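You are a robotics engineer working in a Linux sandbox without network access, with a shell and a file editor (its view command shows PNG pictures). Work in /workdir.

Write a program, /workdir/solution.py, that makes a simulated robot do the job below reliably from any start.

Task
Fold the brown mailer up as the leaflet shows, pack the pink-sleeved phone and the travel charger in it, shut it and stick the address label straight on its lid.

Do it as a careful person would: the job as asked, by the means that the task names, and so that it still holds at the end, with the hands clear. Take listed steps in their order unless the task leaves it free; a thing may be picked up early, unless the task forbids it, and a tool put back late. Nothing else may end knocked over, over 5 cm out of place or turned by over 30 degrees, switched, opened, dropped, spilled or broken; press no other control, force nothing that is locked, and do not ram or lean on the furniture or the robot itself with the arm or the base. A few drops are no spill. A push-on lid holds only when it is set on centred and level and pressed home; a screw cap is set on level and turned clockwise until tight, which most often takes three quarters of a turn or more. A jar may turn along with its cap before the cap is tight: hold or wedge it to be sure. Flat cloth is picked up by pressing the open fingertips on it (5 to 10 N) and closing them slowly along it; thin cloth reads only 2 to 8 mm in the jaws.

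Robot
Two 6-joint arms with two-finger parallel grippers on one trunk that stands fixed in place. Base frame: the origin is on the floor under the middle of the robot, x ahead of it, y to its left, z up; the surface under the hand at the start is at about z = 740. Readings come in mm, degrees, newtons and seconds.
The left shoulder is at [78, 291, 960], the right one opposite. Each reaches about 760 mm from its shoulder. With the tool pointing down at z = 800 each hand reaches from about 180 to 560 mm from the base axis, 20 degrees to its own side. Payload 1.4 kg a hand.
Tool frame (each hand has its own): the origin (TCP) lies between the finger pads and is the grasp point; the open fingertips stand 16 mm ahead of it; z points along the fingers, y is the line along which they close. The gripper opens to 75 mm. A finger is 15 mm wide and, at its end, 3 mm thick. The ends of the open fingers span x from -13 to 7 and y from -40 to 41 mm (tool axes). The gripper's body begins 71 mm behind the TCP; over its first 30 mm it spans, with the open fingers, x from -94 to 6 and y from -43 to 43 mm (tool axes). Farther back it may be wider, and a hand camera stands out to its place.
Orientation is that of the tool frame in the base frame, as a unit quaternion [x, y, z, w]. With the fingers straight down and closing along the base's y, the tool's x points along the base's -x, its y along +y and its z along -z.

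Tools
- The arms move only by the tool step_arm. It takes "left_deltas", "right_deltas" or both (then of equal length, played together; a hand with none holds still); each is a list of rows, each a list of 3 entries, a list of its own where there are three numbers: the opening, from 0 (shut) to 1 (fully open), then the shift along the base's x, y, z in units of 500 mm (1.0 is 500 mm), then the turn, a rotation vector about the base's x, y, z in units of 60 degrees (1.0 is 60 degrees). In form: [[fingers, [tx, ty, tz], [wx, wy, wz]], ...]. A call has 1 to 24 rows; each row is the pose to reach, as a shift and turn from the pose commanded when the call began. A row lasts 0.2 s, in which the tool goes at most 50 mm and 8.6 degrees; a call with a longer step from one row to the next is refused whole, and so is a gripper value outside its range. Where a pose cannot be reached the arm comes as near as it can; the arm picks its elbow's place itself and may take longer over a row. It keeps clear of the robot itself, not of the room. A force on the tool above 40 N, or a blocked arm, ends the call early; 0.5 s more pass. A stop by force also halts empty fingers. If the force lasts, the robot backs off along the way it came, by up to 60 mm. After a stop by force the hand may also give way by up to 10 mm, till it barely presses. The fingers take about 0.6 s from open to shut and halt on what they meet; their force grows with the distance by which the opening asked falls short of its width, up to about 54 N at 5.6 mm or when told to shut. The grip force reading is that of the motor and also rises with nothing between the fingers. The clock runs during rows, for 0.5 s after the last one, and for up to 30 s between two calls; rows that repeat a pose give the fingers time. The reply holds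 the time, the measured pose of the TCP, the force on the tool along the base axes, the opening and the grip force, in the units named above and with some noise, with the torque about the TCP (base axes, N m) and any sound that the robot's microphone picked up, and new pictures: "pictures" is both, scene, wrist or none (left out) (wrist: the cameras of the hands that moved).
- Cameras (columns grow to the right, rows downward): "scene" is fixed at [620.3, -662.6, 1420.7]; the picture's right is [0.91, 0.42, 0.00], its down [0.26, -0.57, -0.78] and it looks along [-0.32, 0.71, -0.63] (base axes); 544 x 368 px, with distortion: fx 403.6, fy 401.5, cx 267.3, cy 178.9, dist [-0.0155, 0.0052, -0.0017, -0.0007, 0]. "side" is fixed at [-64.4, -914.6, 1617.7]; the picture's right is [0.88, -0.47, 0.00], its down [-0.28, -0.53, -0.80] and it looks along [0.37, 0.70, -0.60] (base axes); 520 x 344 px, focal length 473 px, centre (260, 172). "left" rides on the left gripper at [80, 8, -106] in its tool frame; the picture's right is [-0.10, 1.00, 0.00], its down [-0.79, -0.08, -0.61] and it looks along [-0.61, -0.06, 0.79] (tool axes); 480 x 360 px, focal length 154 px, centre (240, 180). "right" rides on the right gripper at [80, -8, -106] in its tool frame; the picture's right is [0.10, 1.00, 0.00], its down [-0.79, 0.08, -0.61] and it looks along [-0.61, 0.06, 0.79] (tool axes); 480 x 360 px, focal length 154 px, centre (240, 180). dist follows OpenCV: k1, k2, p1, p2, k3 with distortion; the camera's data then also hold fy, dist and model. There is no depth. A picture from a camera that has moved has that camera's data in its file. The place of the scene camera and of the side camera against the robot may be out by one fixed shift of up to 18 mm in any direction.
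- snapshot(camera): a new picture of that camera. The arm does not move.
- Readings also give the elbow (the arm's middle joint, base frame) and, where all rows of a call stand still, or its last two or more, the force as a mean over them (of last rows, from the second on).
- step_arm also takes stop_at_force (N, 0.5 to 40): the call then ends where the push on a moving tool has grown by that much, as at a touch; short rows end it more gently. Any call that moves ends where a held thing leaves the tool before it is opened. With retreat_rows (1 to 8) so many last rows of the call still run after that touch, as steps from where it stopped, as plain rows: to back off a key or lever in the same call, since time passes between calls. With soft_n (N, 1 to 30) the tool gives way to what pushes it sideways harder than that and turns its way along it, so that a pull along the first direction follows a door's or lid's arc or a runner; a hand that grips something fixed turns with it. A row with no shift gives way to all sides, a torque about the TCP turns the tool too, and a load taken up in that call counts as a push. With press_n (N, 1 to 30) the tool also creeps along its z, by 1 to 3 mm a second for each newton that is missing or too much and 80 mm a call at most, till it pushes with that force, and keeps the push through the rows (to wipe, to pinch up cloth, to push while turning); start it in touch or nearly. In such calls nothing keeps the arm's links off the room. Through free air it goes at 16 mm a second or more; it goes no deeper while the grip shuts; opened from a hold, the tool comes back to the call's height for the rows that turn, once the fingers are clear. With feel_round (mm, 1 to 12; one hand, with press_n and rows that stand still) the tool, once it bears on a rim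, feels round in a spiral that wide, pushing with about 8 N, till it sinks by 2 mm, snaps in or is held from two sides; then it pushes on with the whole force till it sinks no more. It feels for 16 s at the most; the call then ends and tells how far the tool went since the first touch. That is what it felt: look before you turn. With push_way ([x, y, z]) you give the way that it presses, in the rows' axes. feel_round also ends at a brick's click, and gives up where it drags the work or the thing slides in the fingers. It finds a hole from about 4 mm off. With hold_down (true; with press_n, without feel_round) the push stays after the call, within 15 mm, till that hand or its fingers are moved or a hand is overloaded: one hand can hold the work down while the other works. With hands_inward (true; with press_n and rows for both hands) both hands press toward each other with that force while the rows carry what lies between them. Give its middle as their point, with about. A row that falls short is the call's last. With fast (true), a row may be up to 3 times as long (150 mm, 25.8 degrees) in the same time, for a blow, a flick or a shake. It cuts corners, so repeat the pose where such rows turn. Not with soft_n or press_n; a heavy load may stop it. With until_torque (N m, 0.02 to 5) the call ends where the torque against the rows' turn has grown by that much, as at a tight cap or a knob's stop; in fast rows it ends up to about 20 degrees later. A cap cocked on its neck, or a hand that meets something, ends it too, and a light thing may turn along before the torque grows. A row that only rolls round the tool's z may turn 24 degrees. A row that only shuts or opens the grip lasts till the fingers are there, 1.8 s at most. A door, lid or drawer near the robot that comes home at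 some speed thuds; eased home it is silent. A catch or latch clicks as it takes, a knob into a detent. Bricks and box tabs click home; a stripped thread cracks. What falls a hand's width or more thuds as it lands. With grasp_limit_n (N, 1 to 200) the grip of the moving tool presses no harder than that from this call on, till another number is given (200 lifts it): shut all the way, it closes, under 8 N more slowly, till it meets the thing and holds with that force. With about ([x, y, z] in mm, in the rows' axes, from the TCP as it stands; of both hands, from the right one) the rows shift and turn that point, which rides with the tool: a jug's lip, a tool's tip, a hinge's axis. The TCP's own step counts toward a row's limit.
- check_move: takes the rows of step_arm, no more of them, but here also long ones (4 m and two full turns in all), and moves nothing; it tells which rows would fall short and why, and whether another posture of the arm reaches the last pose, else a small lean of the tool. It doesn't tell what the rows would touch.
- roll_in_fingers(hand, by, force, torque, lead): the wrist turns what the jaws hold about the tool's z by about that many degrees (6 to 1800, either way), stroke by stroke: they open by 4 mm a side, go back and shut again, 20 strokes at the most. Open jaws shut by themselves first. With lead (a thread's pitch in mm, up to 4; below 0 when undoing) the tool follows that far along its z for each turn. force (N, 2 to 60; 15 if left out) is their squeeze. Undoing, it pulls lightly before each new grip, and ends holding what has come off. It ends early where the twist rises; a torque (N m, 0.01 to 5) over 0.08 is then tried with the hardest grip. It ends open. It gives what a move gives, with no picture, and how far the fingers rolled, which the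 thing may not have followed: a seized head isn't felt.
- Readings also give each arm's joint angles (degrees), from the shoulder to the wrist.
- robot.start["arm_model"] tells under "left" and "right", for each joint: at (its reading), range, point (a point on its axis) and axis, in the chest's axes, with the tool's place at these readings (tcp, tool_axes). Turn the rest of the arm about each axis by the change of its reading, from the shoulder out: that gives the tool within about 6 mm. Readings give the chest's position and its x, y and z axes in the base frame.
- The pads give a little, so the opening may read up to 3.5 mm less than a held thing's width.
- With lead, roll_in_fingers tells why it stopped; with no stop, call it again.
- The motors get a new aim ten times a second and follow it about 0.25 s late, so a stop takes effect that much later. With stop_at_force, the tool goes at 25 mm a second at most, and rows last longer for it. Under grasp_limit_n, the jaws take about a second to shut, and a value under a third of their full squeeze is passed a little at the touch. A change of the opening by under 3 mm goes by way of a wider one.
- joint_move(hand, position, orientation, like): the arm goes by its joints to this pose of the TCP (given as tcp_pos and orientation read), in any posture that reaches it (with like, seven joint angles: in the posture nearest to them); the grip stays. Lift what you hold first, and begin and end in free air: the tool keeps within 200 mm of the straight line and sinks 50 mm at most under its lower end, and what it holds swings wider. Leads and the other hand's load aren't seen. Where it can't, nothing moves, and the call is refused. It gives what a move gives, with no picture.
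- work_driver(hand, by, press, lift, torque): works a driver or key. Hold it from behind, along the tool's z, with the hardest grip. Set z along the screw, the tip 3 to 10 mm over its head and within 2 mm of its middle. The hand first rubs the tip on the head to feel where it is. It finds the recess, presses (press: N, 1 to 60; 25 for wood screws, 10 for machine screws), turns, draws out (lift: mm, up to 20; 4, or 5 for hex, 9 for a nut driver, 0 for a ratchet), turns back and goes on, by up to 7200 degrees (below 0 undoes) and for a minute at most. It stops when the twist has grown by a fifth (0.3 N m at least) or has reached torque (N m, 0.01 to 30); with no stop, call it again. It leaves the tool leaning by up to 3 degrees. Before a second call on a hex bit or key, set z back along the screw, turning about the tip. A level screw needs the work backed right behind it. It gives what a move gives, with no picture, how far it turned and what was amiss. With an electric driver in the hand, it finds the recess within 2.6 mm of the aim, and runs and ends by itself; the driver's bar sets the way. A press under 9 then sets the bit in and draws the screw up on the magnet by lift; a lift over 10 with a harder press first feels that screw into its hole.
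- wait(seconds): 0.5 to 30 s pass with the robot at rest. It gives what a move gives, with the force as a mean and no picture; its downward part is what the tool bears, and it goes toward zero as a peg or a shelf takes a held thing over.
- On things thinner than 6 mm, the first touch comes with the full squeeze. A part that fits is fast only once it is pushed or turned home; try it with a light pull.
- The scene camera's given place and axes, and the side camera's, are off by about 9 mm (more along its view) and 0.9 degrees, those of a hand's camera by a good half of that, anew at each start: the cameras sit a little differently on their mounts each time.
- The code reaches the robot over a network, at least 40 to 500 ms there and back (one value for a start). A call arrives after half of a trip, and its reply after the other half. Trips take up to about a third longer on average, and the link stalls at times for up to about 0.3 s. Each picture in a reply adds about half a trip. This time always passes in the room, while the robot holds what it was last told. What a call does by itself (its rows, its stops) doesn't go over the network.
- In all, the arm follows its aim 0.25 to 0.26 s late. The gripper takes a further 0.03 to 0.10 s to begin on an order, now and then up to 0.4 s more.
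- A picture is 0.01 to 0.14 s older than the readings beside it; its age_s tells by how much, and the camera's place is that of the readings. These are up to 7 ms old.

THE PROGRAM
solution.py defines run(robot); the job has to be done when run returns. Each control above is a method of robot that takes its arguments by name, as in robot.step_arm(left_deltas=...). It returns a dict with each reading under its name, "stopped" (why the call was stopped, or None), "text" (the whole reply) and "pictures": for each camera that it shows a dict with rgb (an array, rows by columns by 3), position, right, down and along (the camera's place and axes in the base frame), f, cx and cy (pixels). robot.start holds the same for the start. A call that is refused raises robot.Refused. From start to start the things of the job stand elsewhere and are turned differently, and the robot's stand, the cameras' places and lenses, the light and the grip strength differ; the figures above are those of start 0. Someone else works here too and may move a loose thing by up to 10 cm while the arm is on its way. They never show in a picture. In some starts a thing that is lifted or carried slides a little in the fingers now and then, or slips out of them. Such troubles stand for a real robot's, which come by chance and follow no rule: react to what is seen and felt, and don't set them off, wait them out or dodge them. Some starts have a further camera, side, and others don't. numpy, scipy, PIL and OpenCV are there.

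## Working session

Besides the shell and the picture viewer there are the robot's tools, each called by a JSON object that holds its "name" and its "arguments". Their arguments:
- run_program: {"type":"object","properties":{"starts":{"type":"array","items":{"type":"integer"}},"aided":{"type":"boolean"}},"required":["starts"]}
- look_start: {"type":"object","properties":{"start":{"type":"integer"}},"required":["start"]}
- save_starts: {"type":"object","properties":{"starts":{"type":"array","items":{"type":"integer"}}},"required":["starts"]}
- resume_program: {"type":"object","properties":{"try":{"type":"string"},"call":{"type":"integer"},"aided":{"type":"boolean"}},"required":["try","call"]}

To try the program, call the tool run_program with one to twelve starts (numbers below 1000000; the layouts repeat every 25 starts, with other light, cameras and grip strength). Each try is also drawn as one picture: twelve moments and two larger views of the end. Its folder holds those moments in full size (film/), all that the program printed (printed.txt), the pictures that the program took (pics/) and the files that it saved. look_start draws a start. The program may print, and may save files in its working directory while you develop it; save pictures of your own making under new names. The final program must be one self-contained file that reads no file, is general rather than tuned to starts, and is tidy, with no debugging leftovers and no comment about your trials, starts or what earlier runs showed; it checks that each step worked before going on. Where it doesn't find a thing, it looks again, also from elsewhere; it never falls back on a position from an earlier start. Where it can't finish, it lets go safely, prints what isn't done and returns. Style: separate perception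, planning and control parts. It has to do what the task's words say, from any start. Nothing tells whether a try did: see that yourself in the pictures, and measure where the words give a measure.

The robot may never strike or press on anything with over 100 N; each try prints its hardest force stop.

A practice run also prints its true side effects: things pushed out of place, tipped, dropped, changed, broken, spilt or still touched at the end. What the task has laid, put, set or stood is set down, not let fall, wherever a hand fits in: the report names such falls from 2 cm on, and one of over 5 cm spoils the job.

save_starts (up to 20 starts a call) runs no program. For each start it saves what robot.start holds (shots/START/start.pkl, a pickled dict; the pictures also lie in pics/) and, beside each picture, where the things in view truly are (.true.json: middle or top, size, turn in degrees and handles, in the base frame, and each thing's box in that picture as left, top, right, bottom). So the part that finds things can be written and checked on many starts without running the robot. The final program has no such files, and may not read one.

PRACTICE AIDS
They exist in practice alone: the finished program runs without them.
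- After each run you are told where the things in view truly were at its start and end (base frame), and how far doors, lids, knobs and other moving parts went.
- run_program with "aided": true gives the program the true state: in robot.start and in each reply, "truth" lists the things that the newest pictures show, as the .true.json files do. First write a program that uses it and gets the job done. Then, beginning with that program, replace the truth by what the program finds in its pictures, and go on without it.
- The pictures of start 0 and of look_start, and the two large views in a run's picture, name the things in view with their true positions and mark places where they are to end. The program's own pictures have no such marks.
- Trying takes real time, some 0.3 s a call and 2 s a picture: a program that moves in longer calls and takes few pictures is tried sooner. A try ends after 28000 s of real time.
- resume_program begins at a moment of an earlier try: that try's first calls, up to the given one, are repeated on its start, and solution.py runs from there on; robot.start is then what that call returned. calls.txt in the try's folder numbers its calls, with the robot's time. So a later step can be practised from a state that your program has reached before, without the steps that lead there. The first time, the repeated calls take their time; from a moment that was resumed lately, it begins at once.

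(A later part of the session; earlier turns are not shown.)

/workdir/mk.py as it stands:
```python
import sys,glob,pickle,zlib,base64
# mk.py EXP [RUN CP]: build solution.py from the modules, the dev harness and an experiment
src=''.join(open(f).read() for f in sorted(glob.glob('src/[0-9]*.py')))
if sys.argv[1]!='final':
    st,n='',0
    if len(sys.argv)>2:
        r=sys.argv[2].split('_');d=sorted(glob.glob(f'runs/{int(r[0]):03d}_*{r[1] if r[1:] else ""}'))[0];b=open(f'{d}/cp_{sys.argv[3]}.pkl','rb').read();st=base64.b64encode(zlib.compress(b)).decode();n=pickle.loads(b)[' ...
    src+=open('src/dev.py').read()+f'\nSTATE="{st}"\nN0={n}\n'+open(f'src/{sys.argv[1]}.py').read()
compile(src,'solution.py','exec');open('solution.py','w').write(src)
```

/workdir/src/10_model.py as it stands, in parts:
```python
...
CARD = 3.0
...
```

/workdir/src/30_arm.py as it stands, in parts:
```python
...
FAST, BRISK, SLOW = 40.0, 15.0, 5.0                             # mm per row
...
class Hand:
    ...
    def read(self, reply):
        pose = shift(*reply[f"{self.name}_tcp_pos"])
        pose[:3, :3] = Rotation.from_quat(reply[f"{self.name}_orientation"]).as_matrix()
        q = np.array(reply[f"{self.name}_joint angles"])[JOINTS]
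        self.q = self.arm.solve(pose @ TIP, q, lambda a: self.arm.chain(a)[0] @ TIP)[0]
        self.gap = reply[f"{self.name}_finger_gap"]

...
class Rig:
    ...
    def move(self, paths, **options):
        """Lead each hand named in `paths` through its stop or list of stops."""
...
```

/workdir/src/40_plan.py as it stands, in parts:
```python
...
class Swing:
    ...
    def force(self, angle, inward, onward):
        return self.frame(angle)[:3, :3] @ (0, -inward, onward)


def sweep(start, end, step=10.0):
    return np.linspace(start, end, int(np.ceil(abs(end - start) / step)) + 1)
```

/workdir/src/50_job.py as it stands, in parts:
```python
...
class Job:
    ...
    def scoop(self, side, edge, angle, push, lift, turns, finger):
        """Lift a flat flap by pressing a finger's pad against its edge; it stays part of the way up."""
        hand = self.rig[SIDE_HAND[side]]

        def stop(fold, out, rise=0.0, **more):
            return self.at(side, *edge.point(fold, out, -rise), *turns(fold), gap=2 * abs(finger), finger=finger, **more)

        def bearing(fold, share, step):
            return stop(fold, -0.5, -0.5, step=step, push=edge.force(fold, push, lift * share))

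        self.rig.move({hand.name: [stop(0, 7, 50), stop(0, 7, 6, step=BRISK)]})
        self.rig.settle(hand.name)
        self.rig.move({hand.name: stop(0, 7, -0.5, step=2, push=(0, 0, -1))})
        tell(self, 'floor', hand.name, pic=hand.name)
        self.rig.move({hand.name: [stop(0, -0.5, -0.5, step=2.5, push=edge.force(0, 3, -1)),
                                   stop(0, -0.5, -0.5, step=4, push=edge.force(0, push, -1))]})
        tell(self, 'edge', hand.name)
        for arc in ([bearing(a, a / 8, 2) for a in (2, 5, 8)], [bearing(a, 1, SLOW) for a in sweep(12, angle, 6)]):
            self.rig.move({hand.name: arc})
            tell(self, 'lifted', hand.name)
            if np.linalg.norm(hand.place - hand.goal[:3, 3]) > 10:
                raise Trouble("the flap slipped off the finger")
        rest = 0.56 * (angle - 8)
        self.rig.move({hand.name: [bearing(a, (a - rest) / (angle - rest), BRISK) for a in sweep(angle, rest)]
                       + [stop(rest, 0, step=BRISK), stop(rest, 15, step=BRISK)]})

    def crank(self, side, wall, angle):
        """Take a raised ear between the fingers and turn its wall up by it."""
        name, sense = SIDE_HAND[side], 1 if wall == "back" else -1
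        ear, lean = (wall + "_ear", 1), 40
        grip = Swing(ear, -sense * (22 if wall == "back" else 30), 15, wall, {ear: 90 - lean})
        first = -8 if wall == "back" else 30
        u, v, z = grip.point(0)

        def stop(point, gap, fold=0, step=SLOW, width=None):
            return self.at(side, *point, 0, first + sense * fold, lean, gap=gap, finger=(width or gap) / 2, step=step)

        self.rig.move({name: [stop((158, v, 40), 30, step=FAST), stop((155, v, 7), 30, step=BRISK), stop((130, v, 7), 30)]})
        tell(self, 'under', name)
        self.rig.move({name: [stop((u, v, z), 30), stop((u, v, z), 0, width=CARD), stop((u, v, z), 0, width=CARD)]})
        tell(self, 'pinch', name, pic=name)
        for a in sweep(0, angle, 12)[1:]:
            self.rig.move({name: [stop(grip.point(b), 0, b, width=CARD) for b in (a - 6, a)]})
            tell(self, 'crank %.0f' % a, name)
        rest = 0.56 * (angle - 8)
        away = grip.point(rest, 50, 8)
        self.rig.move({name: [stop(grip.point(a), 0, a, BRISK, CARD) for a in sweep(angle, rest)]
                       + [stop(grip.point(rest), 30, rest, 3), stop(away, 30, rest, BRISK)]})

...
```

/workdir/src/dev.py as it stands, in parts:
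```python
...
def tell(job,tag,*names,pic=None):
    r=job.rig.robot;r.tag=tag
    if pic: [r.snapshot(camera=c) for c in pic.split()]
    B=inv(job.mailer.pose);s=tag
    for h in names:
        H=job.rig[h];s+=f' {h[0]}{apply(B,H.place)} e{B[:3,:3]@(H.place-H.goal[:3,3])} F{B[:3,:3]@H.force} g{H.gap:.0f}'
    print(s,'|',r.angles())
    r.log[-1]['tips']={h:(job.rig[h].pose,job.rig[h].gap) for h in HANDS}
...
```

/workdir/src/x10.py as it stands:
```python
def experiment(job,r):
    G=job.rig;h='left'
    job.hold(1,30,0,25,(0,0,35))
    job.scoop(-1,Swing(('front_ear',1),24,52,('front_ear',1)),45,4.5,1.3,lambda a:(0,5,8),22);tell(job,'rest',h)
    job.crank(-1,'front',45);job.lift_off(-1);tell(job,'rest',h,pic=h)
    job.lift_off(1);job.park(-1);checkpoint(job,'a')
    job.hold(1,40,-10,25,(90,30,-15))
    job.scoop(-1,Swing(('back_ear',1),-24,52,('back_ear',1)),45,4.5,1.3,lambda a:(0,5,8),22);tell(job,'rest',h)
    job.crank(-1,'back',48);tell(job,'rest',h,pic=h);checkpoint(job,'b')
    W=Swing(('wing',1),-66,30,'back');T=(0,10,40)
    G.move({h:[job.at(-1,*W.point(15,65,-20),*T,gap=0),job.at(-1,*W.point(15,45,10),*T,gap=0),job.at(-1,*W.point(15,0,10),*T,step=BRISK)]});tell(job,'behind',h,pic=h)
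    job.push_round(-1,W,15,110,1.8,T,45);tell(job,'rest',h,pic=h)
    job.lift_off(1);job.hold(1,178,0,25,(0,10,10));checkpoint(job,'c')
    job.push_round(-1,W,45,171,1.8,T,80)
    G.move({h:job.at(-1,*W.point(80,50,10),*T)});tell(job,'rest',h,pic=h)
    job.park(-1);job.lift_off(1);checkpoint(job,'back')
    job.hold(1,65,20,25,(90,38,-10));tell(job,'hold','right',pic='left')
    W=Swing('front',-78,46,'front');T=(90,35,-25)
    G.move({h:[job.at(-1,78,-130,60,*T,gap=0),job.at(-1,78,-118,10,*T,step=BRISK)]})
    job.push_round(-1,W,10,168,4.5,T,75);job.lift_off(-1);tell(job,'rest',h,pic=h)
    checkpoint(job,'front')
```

```bash
cd /workdir; cat src/20_see.py; cat clear.py mont.py dv.py geo.py
```

```text
# ============================================================================ perception

MAT_TINT = np.array([-0.52, -0.16])     # log(R/G), log(B/G) once grey is neutral
CARD_TINT = np.array([0.17, -0.26])
SEEN_FINGERTIPS = np.array([[6.9, -39.2, 16.0], [6.9, 39.2, 16.0]])    # open gripper, tool frame


class View:
    """One picture with its camera's pose, and how much each pixel looks like card or mat."""

    def __init__(self, name, picture):
        self.name = name
        self.rgb = np.ascontiguousarray(picture["rgb"])
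        self.height, self.width = self.rgb.shape[:2]
        self.focal = np.array([picture["f"], picture.get("fy", picture["f"])], float)
        self.centre = np.array([picture["cx"], picture["cy"]], float) - 0.5
        self.dist = np.array(picture.get("dist", np.zeros(5)), float)
        self.pose = shift(*picture["position"])
        axes = np.column_stack([picture["right"], picture["down"], picture["along"]])
        self.pose[:3, :3] = Rotation.from_matrix(axes).as_matrix()
        self.pivot = self.pose[:3, 3].copy()
        self.slack = np.array([12.0] * 3 + [0.9] * 3)
        self._classify()

    def _classify(self):
        smooth = cv2.GaussianBlur(self.rgb.astype(np.float32), (0, 0), 0.7) + 2
        tint = np.log(smooth[..., [0, 2]] / smooth[..., 1:2])
        green = (tint[..., 0] < -0.4) & (np.abs(tint[..., 1] + 0.15) < 0.2) & (smooth[..., 1] > 45)
        seen = green.sum() > 1500
        self.tint = tint - (np.median(tint[green], axis=0) - MAT_TINT if seen else (-0.05, 0.0))
        self.light = smooth[..., 1] / (np.percentile(smooth[..., 1][green], 70) if seen else 125.0)
        self.red = self.rgb[..., 0].astype(np.float32)
        off_card = np.linalg.norm(self.tint - CARD_TINT, axis=-1)
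        self.card = np.clip((0.24 - off_card) / 0.12, 0, 1).astype(np.float32)
        self.mat = np.clip((-0.17 - self.tint[..., 0]) / 0.16, 0, 1).astype(np.float32)
        self.grey = np.linalg.norm(self.tint, axis=-1) < 0.13
        self.backdrop = np.maximum(self.mat, self.grey & (self.light > 0.75)).astype(np.float32)

    def pixels(self, local):
        xy = local[..., :2] / np.maximum(local[..., 2:], 1e-3)
        if self.dist.any():
            k1, k2, p1, p2, k3 = self.dist
            x, y = np.moveaxis(np.clip(xy, -1.5, 1.5), -1, 0)
            r2 = x * x + y * y
            gain = 1 + r2 * (k1 + r2 * (k2 + r2 * k3))
            xy = np.stack([x * gain + 2 * p1 * x * y + p2 * (r2 + 2 * x * x),
                           y * gain + p1 * (r2 + 2 * y * y) + 2 * p2 * x * y], -1)
        return xy * self.focal + self.centre

    def project(self, points, pose=None):
        return self.pixels(apply(inv(self.pose if pose is None else pose), points))

    def sees(self, points, margin=2):
        local = apply(inv(self.pose), points)
        px = self.pixels(local)
        return (local[..., 2] > 10) & (px >= margin).all(-1) & (px < np.array([self.width, self.height]) - margin - 1).all(-1)

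    def onto_plane(self, pixels, z):
        """Where the rays through these pixels meet the level plane at height z."""
        matrix = np.array([[self.focal[0], 0, self.centre[0]], [0, self.focal[1], self.centre[1]], [0, 0, 1]])
        xy = cv2.undistortPoints(np.asarray(pixels, float).reshape(-1, 1, 2), matrix, self.dist)[:, 0]
        rays = np.c_[xy, np.ones(len(xy))] @ self.pose[:3, :3].T
        return self.pose[:3, 3] + rays * ((z - self.pose[2, 3]) / np.minimum(rays[:, 2:], -1e-3))

    def sample(self, image, pixels):
        pixels = np.clip(pixels, -1e4, 1e4).astype(np.float32)
        grid = pixels if pixels.ndim == 3 else pixels[None]
        values = cv2.remap(image.astype(np.float32), grid[..., 0], grid[..., 1], cv2.INTER_LINEAR)
        return values if pixels.ndim == 3 else values[0]

    def fill(self, mask, polygon, value=1):
        """Paint a polygon given in space, cut off at the camera."""
        local = apply(inv(self.pose), polygon)
        kept = []
        for a, b in zip(local, np.roll(local, -1, axis=0)):
            if a[2] > 8:
                kept.append(a)
            if (a[2] > 8) != (b[2] > 8):
                kept.append(a + (b - a) * (8 - a[2]) / (b[2] - a[2]))
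        if len(kept) > 2:
            cv2.fillPoly(mask, [np.round(self.pixels(np.array(kept)) * 16).astype(np.int32)], value, shift=4)

    def cover(self, mailer):
        """Mask of the pixels where the model puts card."""
        mask = np.zeros((self.height, self.width), np.uint8)
        for name, frame in mailer.frames().items():
            self.fill(mask, apply(frame, PANELS[name].outline))
            for hole in PANELS[name].holes:
                self.fill(mask, apply(frame, hole), 0)
        return mask


class Contour:
    """Points of the model's silhouette in one view, matched to the picture's edges."""

    def __init__(self, view, mailer, reach):
        self.view = view
        cover = view.cover(mailer)
        self.parts, pixels, normals = [], [], []
        for name, frame in mailer.frames().items():
            panel = PANELS[name]
            points = apply(frame, panel.points)
            outward = panel.normals @ frame[:3, :3].T
            px = view.project(points)
            tangent = unit(view.project(points + np.cross(frame[:3, 2], outward)) - px)
            normal = tangent[:, ::-1] * (1, -1)
            normal *= np.sign(np.sum(normal * (view.project(points + outward) - px), -1, keepdims=True))
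            keep = view.sees(points) & (view.sample(cover, px + 1.8 * normal) < 0.3)
            to_camera = unit(view.pose[:3, 3] - points)
            facing = to_camera @ frame[:3, 2]
            lit_rim = (np.sum(to_camera * outward, -1) > 0) & (outward[:, 2] > 0.5)
            local = panel.points + np.outer(np.sign(facing) * np.where(lit_rim, -1, 1), (0, 0, CARD / 2))
            self.parts.append((name, local[keep]))
            pixels.append(view.project(apply(frame, local[keep])))
            normals.append(normal[keep])
        self.normals = np.vstack(normals)
        self.edges, self.found = self._search(np.vstack(pixels), reach)

    def _search(self, pixels, reach):
        view, count = self.view, len(pixels)
        if count == 0:
            return pixels, np.zeros(0, bool)
        steps = np.arange(-reach - 4, reach + 5)
        line = pixels[:, None] + steps[None, :, None] * self.normals[:, None]
        card, back = view.sample(view.card, line), view.sample(view.backdrop, line)
        score = (card[:, 1:-7] + card[:, 2:-6]) / 2 * np.maximum(back[:, 6:-2], back[:, 8:])
        steps = steps[4:-4]
        best = np.argmax(score * (1 - 0.4 * np.abs(steps) / reach), axis=1)
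        found = score[np.arange(count), best] > 0.55
        fine = steps[best][:, None] + np.arange(-3, 3.01, 0.25)
        red = view.sample(view.red, pixels[:, None] + fine[..., None] * self.normals[:, None])
        drop = np.abs(red[:, 4:] - red[:, :-4])
        weight = np.maximum(drop - 0.7 * drop.max(1, keepdims=True), 0) + 1e-6
        offset = np.sum(weight * fine[:, 2:-2], 1) / weight.sum(1)
        return pixels + offset[:, None] * self.normals, found

    def points(self, frames):
        return np.vstack([apply(frames[name], local) for name, local in self.parts])

    def gaps(self, frames, pose):
        """Distance in pixels from each matched model point to its edge."""
        return np.sum((self.view.project(self.points(frames), pose) - self.edges) * self.normals, -1)[self.found]


class Fit:
    """Adjusts the mailer's place, its folds and the cameras' poses till the model lies on the pictures.

    place_slack, fold_slack and each view's slack are the expected errors of the starting values.
    """

    def __init__(self, views, mailer, place_slack=(5, 5, 2), fold_slack=None, reaches=(20, 12, 7, 4, 3)):
        self.views, self.start = views, mailer
        self.names = list(fold_slack or {})
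        self.poses = [view.pose for view in views]
        self.slack = np.concatenate([place_slack, [fold_slack[n] for n in self.names]] + [v.slack for v in views])
        self.slack = np.maximum(self.slack, 1e-3)
        state = np.zeros(len(self.slack))
        for reach in reaches:
            self._adopt(state)
            self.contours = [Contour(view, self.mailer, reach) for view in views]
            state = self._improve(state, max(0.6, reach / 5))
        self._adopt(state)
        gaps = self._gaps(state)
        self.inliers = int(np.sum(np.abs(gaps) < 1.5))
        self.share = self.inliers / max(len(gaps), 1)
        self.fold_doubt = dict(zip(self.names, self.doubt[3:]))

    def _unpack(self, state):
        mailer = self.start.copy()
        mailer.place += state[:3]
        for name, change in zip(self.names, state[3:]):
            mailer.folds[name] += change
        errors = state[3 + len(self.names):].reshape(-1, 6)
        return mailer, [nudge(e, v.pivot) @ pose for e, v, pose in zip(errors, self.views, self.poses)]

    def _adopt(self, state):
        self.mailer, poses = self._unpack(state)
        for view, pose in zip(self.views, poses):
            view.pose = pose

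    def _gaps(self, state):
        mailer, poses = self._unpack(state)
        frames = mailer.frames()
        return np.concatenate([c.gaps(frames, pose) for c, pose in zip(self.contours, poses)])

    def _improve(self, state, scale):
        gaps = self._gaps(state)
        slope = np.column_stack([(self._gaps(state + step) - gaps) / 0.05 for step in 0.05 * np.eye(len(state))])
        change = np.zeros(len(state))
        for width in scale * np.array([4, 3, 2, 1.5, 1, 1]):
            weight = 1 / (1 + ((gaps + slope @ change) / width) ** 2) ** 2 / (2.5 * scale) ** 2
            hessian = slope.T @ (slope * weight[:, None]) + np.diag(self.slack ** -2)
            change = -np.linalg.solve(hessian, slope.T @ (weight * gaps) + state / self.slack ** 2)
        self.covariance = np.linalg.inv(hessian)
        self.doubt = np.sqrt(np.diag(self.covariance))
        return state + change




def find_fingertips(views):
    """Pixels of both open fingertips: the dark spikes that stay put while the scene behind changes."""
    top, left, zoom = 120, 170, 6
    grey = np.median([view.rgb[top:top + 80, left:left + 140].mean(-1) for view in views], axis=0)
    large = cv2.resize(grey.astype(np.float32), None, fx=zoom, fy=zoom, interpolation=cv2.INTER_CUBIC)
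    dark = large < (np.percentile(grey[55:], 8) + np.median(grey[:25])) / 2
    labels = cv2.connectedComponents(dark.astype(np.uint8))[1]
    tips = []
    for half in np.split(labels[-1], 2):
        rows, columns = np.nonzero(labels == np.bincount(half[half > 0], minlength=1).argmax())
        end = rows < rows.min() + 1.5 * zoom
        tips.append(((columns[end].mean() + 0.5) / zoom - 0.5 + left, rows.min() / zoom - 0.5 + top))
    return np.array(tips)
exec(open('/workdir/dv.py').read())
for f in ['30_arm','40_plan']: exec(open(f'/workdir/src/{f}.py').read())
LV=[(0,-7,4,3),(20,-28,4,5.5),(45,-50,4,11),(55,-70,5,22),(62,-100,6,24),(75,-100,6,24)]
def grip(gap):
    out={}
    a=np.array(LV,float)
    for s in (-1,1):
        P=[]
        for z in np.arange(0,75.1,2.5):
            x0,x1,t=[np.interp(z,a[:,0],a[:,k]) for k in (1,2,3)]
            for x in np.linspace(x0,x1,int((x1-x0)/2.5)+2):
                for y in np.linspace(0,t,int(t/3)+2): P.append((x,s*(gap/2+y),-z))
        P=np.array(P);out['tip%+d'%s]=P[P[:,2]>-8];out['f%+d'%s]=P[P[:,2]<=-8]
    g=lambda *r:np.stack(np.meshgrid(*r),-1).reshape(-1,3)
    out['body']=g(np.arange(-105,7,3.),np.arange(-43,44,3.),-np.arange(75,101,3.))
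    c=g(np.arange(-32,33,4.),np.arange(-32,33,4.),-np.arange(100,220,4.));out['motor']=c[np.hypot(c[:,0],c[:,1])<33]+(-48,0,0)
    out['cam']=np.vstack([g(*[np.arange(-12,13,3.)]*3)+(83,0,-135),g(np.arange(-20,80,3.),[0],[-135])])
    return out
def dist(P,name,frame):
    L=apply(inv(frame),P);ol=PANELS[name].outline[:,:2];q=L[:,:2]
    d=np.full(len(q),1e9);ins=np.ones(len(q),bool)
    for a,b in zip(ol,np.roll(ol,-1,0)):
        e=b-a;t=np.clip((q-a)@e/max(e@e,1e-9),0,1);d=np.minimum(d,np.linalg.norm(q-a-t[:,None]*e,axis=1))
    hull=cv2.convexHull(ol.astype(np.float32))[:,0]
    for a,b in zip(hull,np.roll(hull,-1,0)):
        e=b-a;ins&=(e[0]*(q[:,1]-a[1])-e[1]*(q[:,0]-a[0]))>=0
    d[ins]=0
    return np.hypot(d,np.maximum(np.abs(L[:,2])-1.5,0)).min()
def check(pose,gap,folds,show=10):
    M=Mailer((0,0,0),folds);F=M.frames(np.eye(4));res=[]
    for part,P in grip(gap).items():
        P=apply(pose,P)
        if P[:,2].min()<show and 'tip' not in part and part[0]!='f' or P[:,2].min()<0: res.append((P[:,2].min(),part,'table'))
        for n,f in F.items():
            d=dist(P,n,f)
            if d<show: res.append((d,part,n if isinstance(n,str) else '%s%+d'%n))
    return ' '.join(f'{p}/{n}:{d:.0f}' for d,p,n in sorted(res)[:7])
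UP={'front':90,'back':90};EARS={**UP,**{(e,s):90 for e in('front_ear','back_ear') for s in(-1,1)}}
BOX={**EARS,**{(e,s):90 for e in('outer','top','inner') for s in(-1,1)}}
import cv2,numpy as np,glob,sys
# usage: mont.py run cols scale [crop x0,y0,x1,y1] pattern...
run=sorted(glob.glob(f'runs/{int(sys.argv[1]):03d}_*'))[0];cols=int(sys.argv[2]);sc=float(sys.argv[3]);a=sys.argv[4:];crop=None
if a[0].count(',')==3: crop=list(map(int,a[0].split(',')));a=a[1:]
fs=[]
for p in a: fs+=sorted(glob.glob(f'{run}/{p}.png' if '/' in p else f'{run}/pics/{p}.png'))
ims=[]
for f in fs:
    i=cv2.imread(f)
    if 'left' in f or 'right' in f: i=i[::-1,::-1]
    if crop: i=i[crop[1]:crop[3],crop[0]:crop[2]]
    i=(255*(i/255.)**0.75).astype(np.uint8)
    i=cv2.resize(i,None,fx=sc,fy=sc,interpolation=cv2.INTER_CUBIC if sc>1 else cv2.INTER_AREA)
    cv2.putText(i,f.split('/')[-1][:-4],(3,14),0,0.5,(0,255,255),1);ims.append(i)
h=max(i.shape[0] for i in ims);w=max(i.shape[1] for i in ims)
ims=[np.pad(i,((0,h-i.shape[0]),(0,w-i.shape[1]),(0,0))) for i in ims]
while len(ims)%cols: ims.append(ims[0]*0)
cv2.imwrite('v/a.png',np.vstack([np.hstack(ims[k:k+cols]) for k in range(0,len(ims),cols)]));print(len(fs))
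import pickle,glob
for f in ['00_head','10_model','20_see']: exec(open(f'/workdir/src/{f}.py').read())
np.set_printoptions(precision=1,suppress=True,linewidth=200)
def rlog(n,s=None): return pickle.load(open(sorted(glob.glob(f'/workdir/runs/{n:03d}_start{"*" if s is None else s}'))[0]+'/log.pkl','rb'))
def tool(o,h):
    T=shift(*o[h+'_tcp_pos']);T[:3,:3]=Rotation.from_quat(o[h+'_orientation']).as_matrix();return T
def draw(view,mailer,con=None,k=2):
    I=cv2.resize((255*(view.rgb[...,::-1]/255.)**.75).astype(np.uint8),None,fx=k,fy=k,interpolation=cv2.INTER_CUBIC)
    P=lambda p:tuple(np.round(((p+.5)*k-.5)*8).astype(int).tolist())
    for ol in mailer.outlines():
        for a,b in zip(ol,np.roll(ol,-1,0)):
            pts=a+(b-a)*np.linspace(0,1,12)[:,None];ok=view.sees(pts,-100);px=view.project(pts[ok])
            for p,q in zip(px,px[1:]): cv2.line(I,P(p),P(q),(255,80,0),1,cv2.LINE_AA,3)
    if con is not None:
        for p in con.edges[con.found]: cv2.circle(I,P(p),10,(0,0,255),-1,cv2.LINE_AA,3)
    return I[::-1,::-1].copy() if view.name in HANDS else I
def sheet(ims,cols,f='/workdir/v/a.png'):
    h=max(i.shape[0] for i in ims);w=max(i.shape[1] for i in ims)
    ims=[np.pad(i,((0,h-i.shape[0]),(0,w-i.shape[1]),(0,0))) for i in ims]
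    while len(ims)%cols: ims.append(ims[0]*0)
    cv2.imwrite(f,np.vstack([np.hstack(ims[k:k+cols]) for k in range(0,len(ims),cols)]))
import numpy as np, cv2, pickle, json, glob
def ray(c,u,v):
    x=(u-c['cx'])/c['f']; y=(v-c['cy'])/c.get('fy',c['f'])
    d=np.array(c['right'])*x+np.array(c['down'])*y+np.array(c['along'])
    return d/np.linalg.norm(d)
def hit(c,u,v,z):
    d=ray(c,u,v);p=np.array(c['position']);return p+d*(z-p[2])/d[2]
def proj(c,P):
    P=np.asarray(P,float)-np.array(c['position'])
    z=P@np.array(c['along']);x=P@np.array(c['right'])/z;y=P@np.array(c['down'])/z
    if 'dist' in c:
        k1,k2,p1,p2,k3=c['dist'];r2=x*x+y*y;g=1+k1*r2+k2*r2*r2+k3*r2**3
        x,y=x*g+2*p1*x*y+p2*(r2+2*x*x),y*g+p1*(r2+2*y*y)+2*p2*x*y
    return np.stack([c['cx']+c['f']*x,c['cy']+c.get('fy',c['f'])*y],-1)
def load(s): return pickle.load(open(f'shots/{s}/start.pkl','rb'))
def truth(s):
    seen={}
    for f in sorted(glob.glob(f'shots/{s}/pics/*.true.json')):
        for t in json.load(open(f))['things']: seen.setdefault(t['name'],t)
    return seen
def top(c,x0=100,x1=1100,y0=-700,y1=700,res=1.5,z=741):
    xs=np.arange(x1,x0,-res);ys=np.arange(y1,y0,-res)
    X,Y=np.meshgrid(xs,ys,indexing='ij')
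    uv=proj(c,np.stack([X,Y,X*0+z],-1)).astype(np.float32)
    return cv2.remap(c['rgb'],uv[...,0],uv[...,1],cv2.INTER_CUBIC)
```

View /workdir/v/leaflet.png

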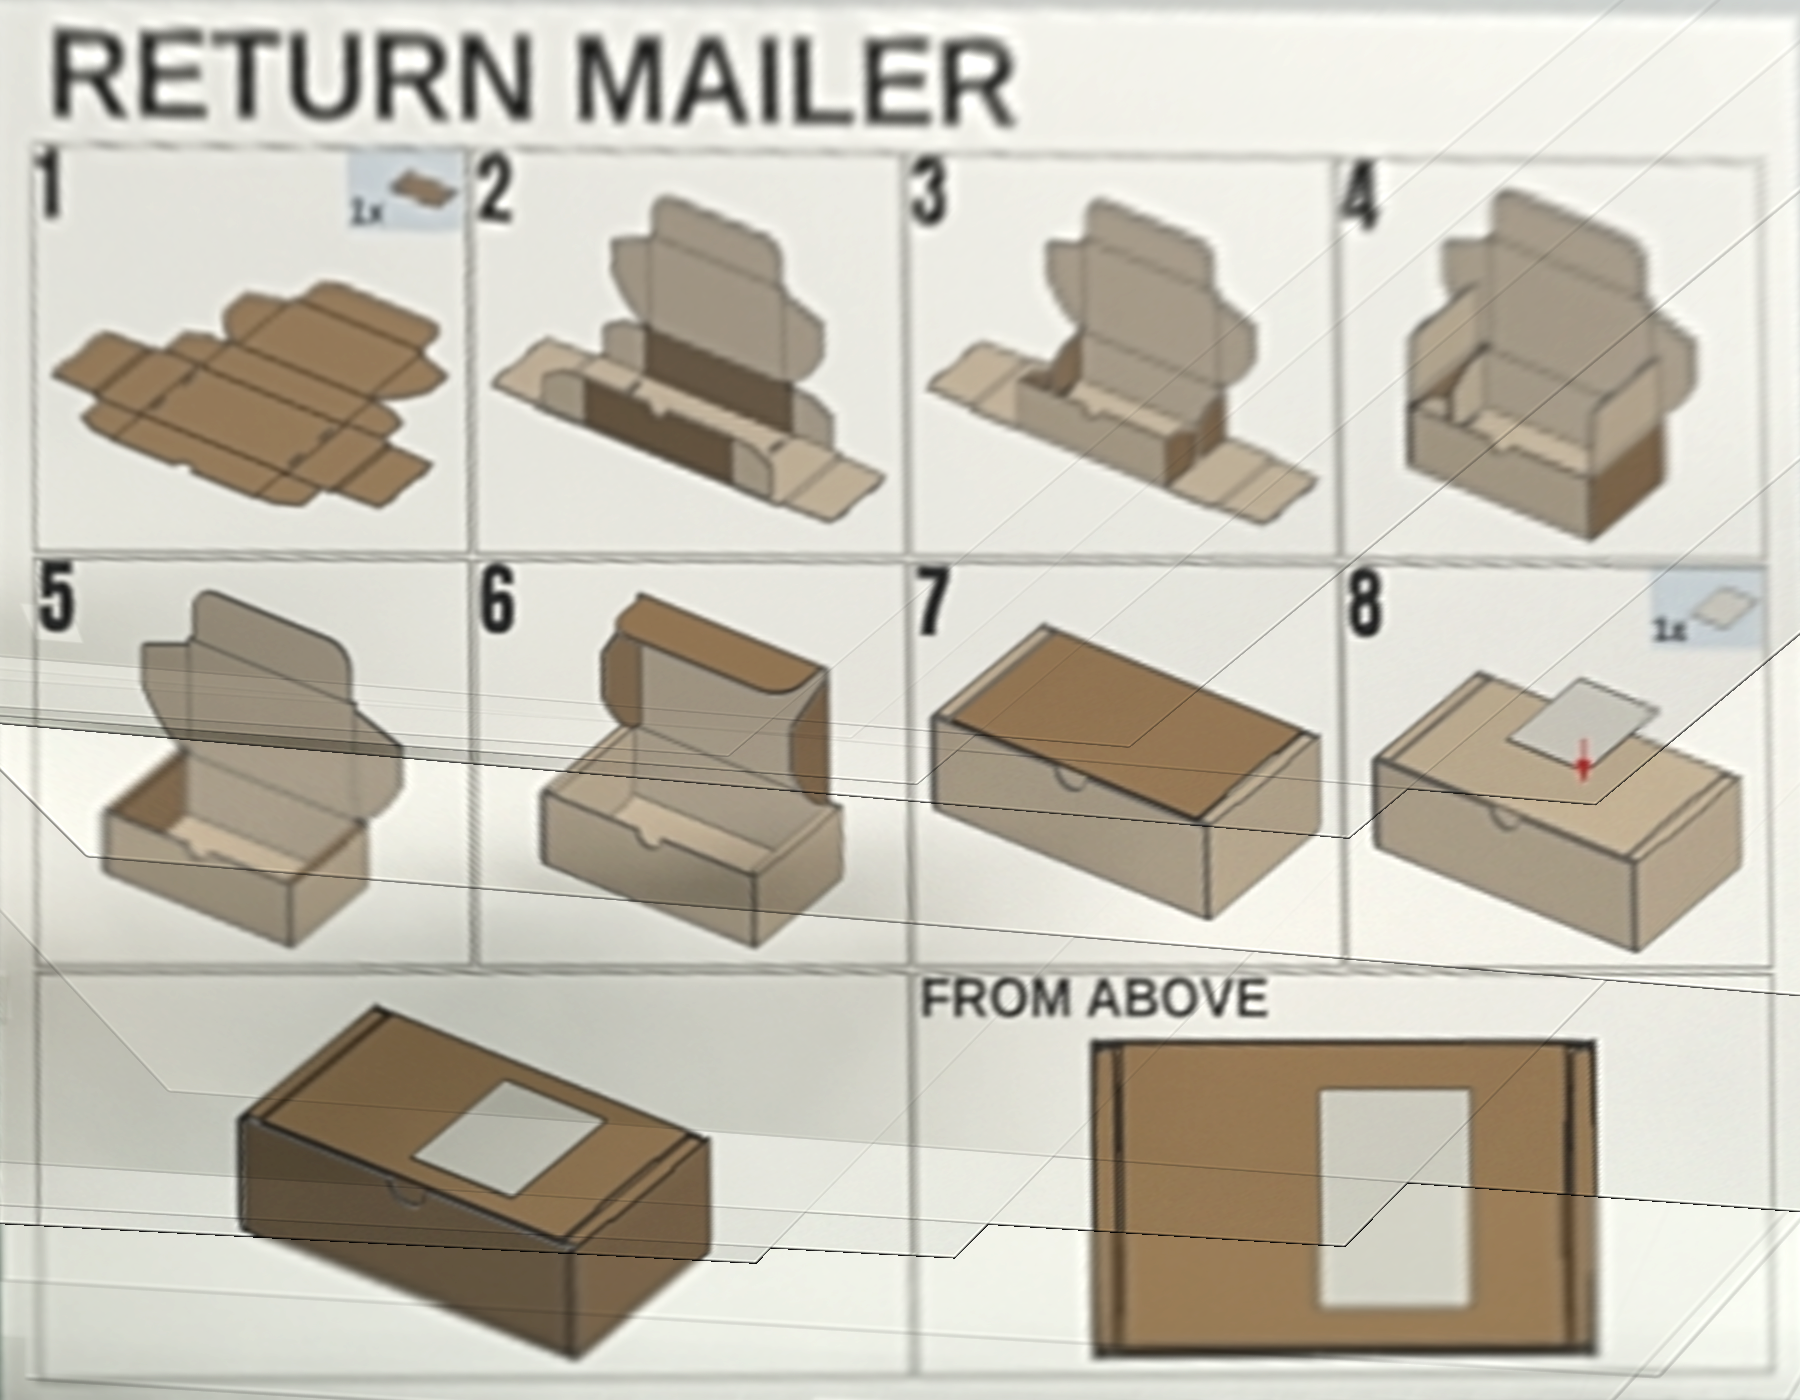

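View /workdir/start0/pics/000_scene.png

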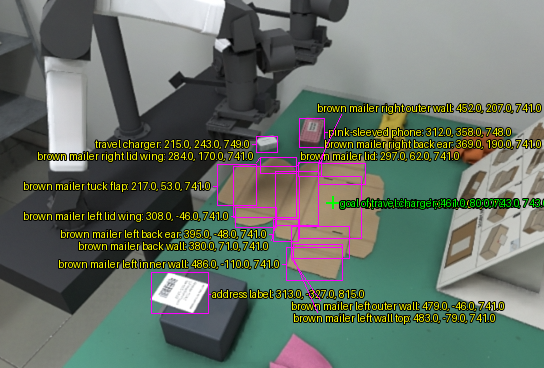

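```bash
cd /workdir; sed -i 's/first = -8 if wall == "back" else 30/first = -8 if wall == "back" else 12/' src/50_job.py; sed -i "s/job.crank(-1,'front',45)/job.crank(-1,'front',40)/" src/x10.py; python3 mk.py x10 14 cal
```

```text
resume 014_start2 33
```

{"name": "resume_program", "arguments": {"try": "014_start2", "call": 33, "aided": true}}

```text
start 2: the program ran to its end; ended at 138 s after 33 calls; force stops 0; side effects: post box is still touched; picture: runs/031_start2/film.png
truly, at the start (base frame, mm): brown mailer middle [395.0, -31.0, 741.0], turned -90.0 degrees; pink-sleeved phone middle [289.0, 353.0, 748.0], turned 93.0 degrees; brown mailer inside top [399.0, -31.0, 743.0], turned -90.0 degrees; travel charger middle [466.0, 368.0, 749.0], turned -29.0 degrees; address label middle [326.0, -352.0, 815.0], turned -87.0 degrees; brown mailer front wall middle [310.0, -31.0, 741.0], turned to 0.0 degrees (shut 90.0, open 0.0); brown mailer right front ear middle [311.0, -151.0, 741.0], turned to -0.0 degrees (shut 90.0, open 0.0); brown mailer right outer wall middle [396.0, -159.0, 741.0], turned to -0.0 degrees (shut 90.0, open 0.0); brown mailer right wall top middle [396.0, -191.0, 741.0], turned to 0.0 degrees (shut 90.0, open 0.0); brown mailer left front ear middle [311.0, 88.0, 741.0], turned to -0.0 degrees (shut 90.0, open 0.0); brown mailer right inner wall middle [396.0, -223.0, 741.0], turned to 0.0 degrees (shut 90.0, open 0.0); brown mailer back wall middle [481.0, -31.0, 741.0], turned to -0.0 degrees (shut 90.0, open 0.0); brown mailer left inner wall middle [395.0, 161.0, 741.0], turned to 0.0 degrees (shut 90.0, open 0.0); brown mailer right back ear middle [480.0, -151.0, 741.0], turned to 0.0 degrees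 (shut 90.0, open 0.0); brown mailer left wall top middle [395.0, 129.0, 741.0], turned to 0.0 degrees (shut 90.0, open 0.0); brown mailer left outer wall middle [395.0, 96.0, 741.0], turned to -0.0 degrees (shut 90.0, open 0.0)
truly, at the end (base frame, mm): brown mailer middle [395.0, -31.0, 741.0], turned -90.0 degrees; pink-sleeved phone middle [289.0, 353.0, 748.0], turned 93.0 degrees; brown mailer inside top [399.0, -31.0, 743.0], turned -90.0 degrees; travel charger middle [466.0, 368.0, 749.0], turned -29.0 degrees; address label middle [326.0, -352.0, 815.0], turned -87.0 degrees; brown mailer left back ear middle [479.0, 88.0, 746.0], turned to 11.1 degrees (shut 90.0, open 0.0); brown mailer front wall middle [311.0, -32.0, 748.0], turned to 12.9 degrees (shut 90.0, open 0.0); brown mailer right outer wall middle [396.0, -159.0, 741.0], turned to 0.0 degrees (shut 90.0, open 0.0); brown mailer right front ear middle [312.0, -151.0, 748.0], turned to 0.0 degrees (shut 90.0, open 0.0); brown mailer left outer wall middle [395.0, 96.0, 742.0], turned to 0.0 degrees (shut 90.0, open 0.0); brown mailer back wall middle [481.0, -31.0, 741.0], turned to 0.0 degrees (shut 90.0, open 0.0); brown mailer left lid wing middle [565.0, 78.0, 742.0], turned to -0.0 degrees (shut 90.0, open 0.0); brown mailer right wall top middle [396.0, -191.0, 742.0], turned to -0.0 degrees (shut 90.0, open 0.0); brown mailer left wall top middle [395.0, 129.0, 742.0], turned to -0.0 degrees (shut 90.0, open 0.0); brown mailer right back ear middle [480.0, -151.0, 742.0], turned to 0.0 degrees (shut 90.0, open 0.0); brown mailer left inner wall middle [395.0, 160.0, 742.0], turned to -0.0 degrees (shut 90.0, open 0.0)
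truly, parts that move: brown mailer front wall turns from 90 (shut) to 0 (open) degrees: 0 at the start, 0 to 33.3 on the way, 12.9 at the end; brown mailer right front ear turns from 90 (shut) to 0 (open) degrees: -0 at the start, -0 to -0 on the way, 0 at the end; brown mailer right outer wall turns from 90 (shut) to 0 (open) degrees: -0 at the start, -0 to -0 on the way, 0 at the end; brown mailer right wall top turns from 90 (shut) to 0 (open) degrees: 0 at the start, 0 to 0 on the way, -0 at the end; brown mailer left front ear turns from 90 (shut) to 0 (open) degrees: -0 at the start, -0 to 50.3 on the way, 26.5 at the end; brown mailer right inner wall turns from 90 (shut) to 0 (open) degrees: 0 at the start, 0 to 0 on the way, -0 at the end; brown mailer back wall turns from 90 (shut) to 0 (open) degrees: -0 at the start, -0 to -0 on the way, 0 at the end; brown mailer left inner wall turns from 90 (shut) to 0 (open) degrees: 0 at the start, 0 to 0 on the way, -0 at the end
floor l[-133.5  -83.2    2.6] e[-1.5 -2.5  0.1] F[ 0.1  0.1 -1.6] g44 | 395,-31,741 -90 t0 
edge l[-125.7  -79.8    2.6] e[-1.2  1.   0. ] F[ 4.9  0.1 -2. ] g45 | 395,-31,741 -90 t0 
lifted l[-125.   -80.2   12.4] e[-0.7  0.6  2.7] F[ 5.3  0.2 -1.2] g45 | 395,-31,741 -90 t0 lfe=11
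lifted l[-111.8  -79.8   39.1] e[-0.9  0.9 -0.5] F[ 4.1 -0.3 -1.8] g45 | 395,-31,741 -90 t0 lfe=44
rest l[-136.4  -82.6   25.7] e[-0.2 -1.8 -1.1] F[-0.1  0.2  1. ] g45 | 395,-31,741 -90 t0 lfe=20
under l[-121.3  -88.2   13.3] e[-2.8  0.3 -3.1] F[ 0.4 -0.1  0.5] g30 | 395,-31,741 -90 t0 lfe=22
pinch l[-116.9  -88.    24.4] e[-12.4  -1.3  11.4] F[ 17.4   2.8 -20.5] g4 | 395,-31,741 -90 t0 lfe=47
crank 10 l[-116.3  -83.7   29.8] e[-11.9   0.5  11.7] F[ 12.9   0.4 -14.2] g4 | 395,-31,741 -90 t0 fw=9 lfe=48
crank 20 l[-116.3  -80.1   34.1] e[-11.8   0.9  11.5] F[ 9.9 -0.6 -9.5] g4 | 395,-31,741 -90 t0 fw=16 lfe=49
crank 30 l[-115.7  -74.8   37.6] e[-11.3   2.2  11. ] F[ 8.2 -1.7 -7.5] g2 | 395,-31,741 -90 t0 fw=24 lfe=50
crank 40 l[-115.4  -68.5   40.4] e[-10.9   3.8  10.8] F[ 7.  -2.1 -5.6] g2 | 395,-31,741 -90 t0 fw=33 lfe=50
rest l[-132.8  -68.   154.9] e[-0.5  0.5  1.2] F[ 0.4 -0.1 -0.3] g30 | 395,-31,741 -90 t0 fw=13 lfe=26
CP a 55
floor l[-133.2   76.6    4. ] e[-1.2 -3.6  1.5] F[ 0.2  0.3 -1.4] g44 | 395,-31,741 -90 t0 fw=13 lfe=26
edge l[-123.8   77.3    4.1] e[ 0.7 -2.9  1.6] F[ 4.6  0.6 -1.8] g45 | 395,-31,741 -90 t0 fw=13 lfe=26
lifted l[-123.6   77.5   11.6] e[ 0.7 -2.8  1.9] F[ 4.8  0.7 -0.3] g45 | 395,-31,741 -90 t0 fw=13 lfe=26 lbe=8
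lifted l[-90.3  76.7  41.4] e[20.6 -3.6  1.8] F[ 1.1  0.3 -0.3] g44 | 395,-31,741 -90 t0 fw=13 lfe=26 lbe=11
Traceback (most recent call last):
  File "solution.py", line 864, in run
    try: experiment(restore(spy) if STATE else Job(spy),spy)
         ~~~~~~~~~~^^^^^^^^^^^^^^^^^^^^^^^^^^^^^^^^^^^^^^^^^
  File "solution.py", line 878, in experiment
    job.scoop(-1,Swing(('back_ear',1),-24,52,('back_ear',1)),45,4.5,1.3,lambda a:(0,5,8),22);tell(job,'rest',h)
    ~~~~~~~~~^^^^^^^^^^^^^^^^^^^^^^^^^^^^^^^^^^^^^^^^^^^^^^^^^^^^^^^^^^^^^^^^^^^^^^^^^^^^^^^
  File "solution.py", line 777, in scoop
    raise Trouble("the flap slipped off the finger")
<run_path>.Trouble: the flap slipped off the finger

calls 66 real 82
```

```bash
cd /workdir; python3 - <<'E'
s=open('src/50_job.py').read()
s=s.replace("""for arc in ([bearing(a, a / 8, 2) for a in (2, 5, 8)], [bearing(a, 1, SLOW) for a in sweep(12, angle, 6)]):""","""for arc in ([bearing(a, min(1, a / 8), 2) for a in sweep(2, 20, 3)], [bearing(a, 1, SLOW) for a in sweep(24, angle, 6)]):""")
s=s.replace("""        self.rig.move({name: [stop((u, v, z), 30), stop((u, v, z), 0, width=CARD), stop((u, v, z), 0, width=CARD)]})
""","""        self.rig.move({name: [stop((u, v, z), 30)]})
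        tell(self, 'in', name, pic=name)
        self.rig.move({name: [stop((u, v, z), 0, width=CARD), stop((u, v, z), 0, width=CARD)]})
""")
open('src/50_job.py','w').write(s)
s=open('src/x10.py').read().split('\n')
s=s[:2]+s[6:]
open('src/x12.py','w').write('\n'.join(s).replace('45,4.5,1.3','45,6,1.3'))
E
python3 mk.py x12 31 a
```

```text
resume 031_start2 55
```

{"name": "resume_program", "arguments": {"try": "031_start2", "call": 55, "aided": true}}

```text
start 2: the program ran to its end; ended at 135 s after 8 calls; force stops 0; side effects: post box is still touched; picture: runs/032_start2/film.png
truly, at the start (base frame, mm): brown mailer middle [395.0, -31.0, 741.0], turned -90.0 degrees; pink-sleeved phone middle [289.0, 353.0, 748.0], turned 93.0 degrees; brown mailer inside top [399.0, -31.0, 743.0], turned -90.0 degrees; travel charger middle [466.0, 368.0, 749.0], turned -29.0 degrees; address label middle [326.0, -352.0, 815.0], turned -87.0 degrees; brown mailer front wall middle [310.0, -31.0, 741.0], turned to 0.0 degrees (shut 90.0, open 0.0); brown mailer right front ear middle [311.0, -151.0, 741.0], turned to -0.0 degrees (shut 90.0, open 0.0); brown mailer right outer wall middle [396.0, -159.0, 741.0], turned to -0.0 degrees (shut 90.0, open 0.0); brown mailer right wall top middle [396.0, -191.0, 741.0], turned to 0.0 degrees (shut 90.0, open 0.0); brown mailer left front ear middle [311.0, 88.0, 741.0], turned to -0.0 degrees (shut 90.0, open 0.0); brown mailer right inner wall middle [396.0, -223.0, 741.0], turned to 0.0 degrees (shut 90.0, open 0.0); brown mailer back wall middle [481.0, -31.0, 741.0], turned to -0.0 degrees (shut 90.0, open 0.0); brown mailer left inner wall middle [395.0, 161.0, 741.0], turned to 0.0 degrees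 (shut 90.0, open 0.0); brown mailer right back ear middle [480.0, -151.0, 741.0], turned to 0.0 degrees (shut 90.0, open 0.0); brown mailer left wall top middle [395.0, 129.0, 741.0], turned to 0.0 degrees (shut 90.0, open 0.0); brown mailer left outer wall middle [395.0, 96.0, 741.0], turned to -0.0 degrees (shut 90.0, open 0.0)
truly, at the end (base frame, mm): brown mailer middle [395.0, -31.0, 741.0], turned -90.0 degrees; pink-sleeved phone middle [289.0, 353.0, 748.0], turned 93.0 degrees; brown mailer inside top [399.0, -31.0, 743.0], turned -90.0 degrees; travel charger middle [466.0, 368.0, 749.0], turned -29.0 degrees; address label middle [326.0, -352.0, 815.0], turned -87.0 degrees; brown mailer left back ear middle [479.0, 88.0, 747.0], turned to 12.0 degrees (shut 90.0, open 0.0); brown mailer front wall middle [311.0, -32.0, 749.0], turned to 14.5 degrees (shut 90.0, open 0.0); brown mailer right outer wall middle [396.0, -159.0, 741.0], turned to 0.0 degrees (shut 90.0, open 0.0); brown mailer right front ear middle [313.0, -151.0, 748.0], turned to 0.0 degrees (shut 90.0, open 0.0); brown mailer back wall middle [481.0, -31.0, 741.0], turned to 0.0 degrees (shut 90.0, open 0.0); brown mailer left outer wall middle [395.0, 96.0, 742.0], turned to 0.0 degrees (shut 90.0, open 0.0); brown mailer left lid wing middle [566.0, 77.0, 742.0], turned to -0.0 degrees (shut 90.0, open 0.0); brown mailer right wall top middle [396.0, -191.0, 742.0], turned to -0.0 degrees (shut 90.0, open 0.0); brown mailer left wall top middle [395.0, 128.0, 742.0], turned to -0.0 degrees (shut 90.0, open 0.0); brown mailer right back ear middle [480.0, -151.0, 742.0], turned to 0.0 degrees (shut 90.0, open 0.0); brown mailer lid middle [565.0, -31.0, 742.0], turned to -0.0 degrees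 (shut 90.0, open 0.0)
truly, parts that move: brown mailer front wall turns from 90 (shut) to 0 (open) degrees: 0 at the start, 0 to 36.9 on the way, 14.5 at the end; brown mailer right front ear turns from 90 (shut) to 0 (open) degrees: -0 at the start, -0 to -0 on the way, 0 at the end; brown mailer right outer wall turns from 90 (shut) to 0 (open) degrees: -0 at the start, -0 to -0 on the way, 0 at the end; brown mailer right wall top turns from 90 (shut) to 0 (open) degrees: 0 at the start, 0 to 0 on the way, -0 at the end; brown mailer left front ear turns from 90 (shut) to 0 (open) degrees: -0 at the start, -0 to 50.2 on the way, 26 at the end; brown mailer right inner wall turns from 90 (shut) to 0 (open) degrees: 0 at the start, 0 to 0 on the way, -0 at the end; brown mailer back wall turns from 90 (shut) to 0 (open) degrees: -0 at the start, -0 to -0 on the way, 0 at the end; brown mailer left inner wall turns from 90 (shut) to 0 (open) degrees: 0 at the start, 0 to 0 on the way, -0 at the end
floor l[-131.8   77.9    3.7] e[ 0.2 -2.4  1.2] F[ 0.1  0.2 -0.9] g45 | 395,-31,741 -90 t0 fw=14 lfe=26
edge l[-124.1   77.8    4.6] e[ 0.4 -2.5  2.1] F[ 6.1  0.5 -1.8] g45 | 395,-31,741 -90 t0 fw=14 lfe=26
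lifted l[-122.3   77.7   18.5] e[-0.2 -2.5 -1.8] F[ 6.1  0.3 -0.3] g45 | 395,-31,741 -90 t0 fw=14 lfe=26 lbe=16
lifted l[-83.6  77.2  40.7] e[27.3 -3.   1.1] F[ 1.4  0.4 -0.4] g44 | 395,-31,741 -90 t0 fw=14 lfe=26 lbe=12
Traceback (most recent call last):
  File "solution.py", line 866, in run
    try: experiment(restore(spy) if STATE else Job(spy),spy)
         ~~~~~~~~~~^^^^^^^^^^^^^^^^^^^^^^^^^^^^^^^^^^^^^^^^^
  File "solution.py", line 876, in experiment
    job.scoop(-1,Swing(('back_ear',1),-24,52,('back_ear',1)),45,6,1.3,lambda a:(0,5,8),22);tell(job,'rest',h)
    ~~~~~~~~~^^^^^^^^^^^^^^^^^^^^^^^^^^^^^^^^^^^^^^^^^^^^^^^^^^^^^^^^^^^^^^^^^^^^^^^^^^^^^
  File "solution.py", line 777, in scoop
    raise Trouble("the flap slipped off the finger")
<run_path>.Trouble: the flap slipped off the finger

calls 63 real 24
```

```bash
cd /workdir; python3 - <<'E'
s=open('src/50_job.py').read()
s=s.replace("step=2, push=(0, 0, -1))})","step=3, push=(0, 0, -3))})")
s=s.replace("push=edge.force(0, 3, -1)),","push=edge.force(0, 3, -2.5)),").replace("push=edge.force(0, push, -1))]})","push=edge.force(0, push, -2.5))]})")
open('src/50_job.py','w').write(s)
E
python3 mk.py x12 31 a
```

```text
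resume 031_start2 55
```

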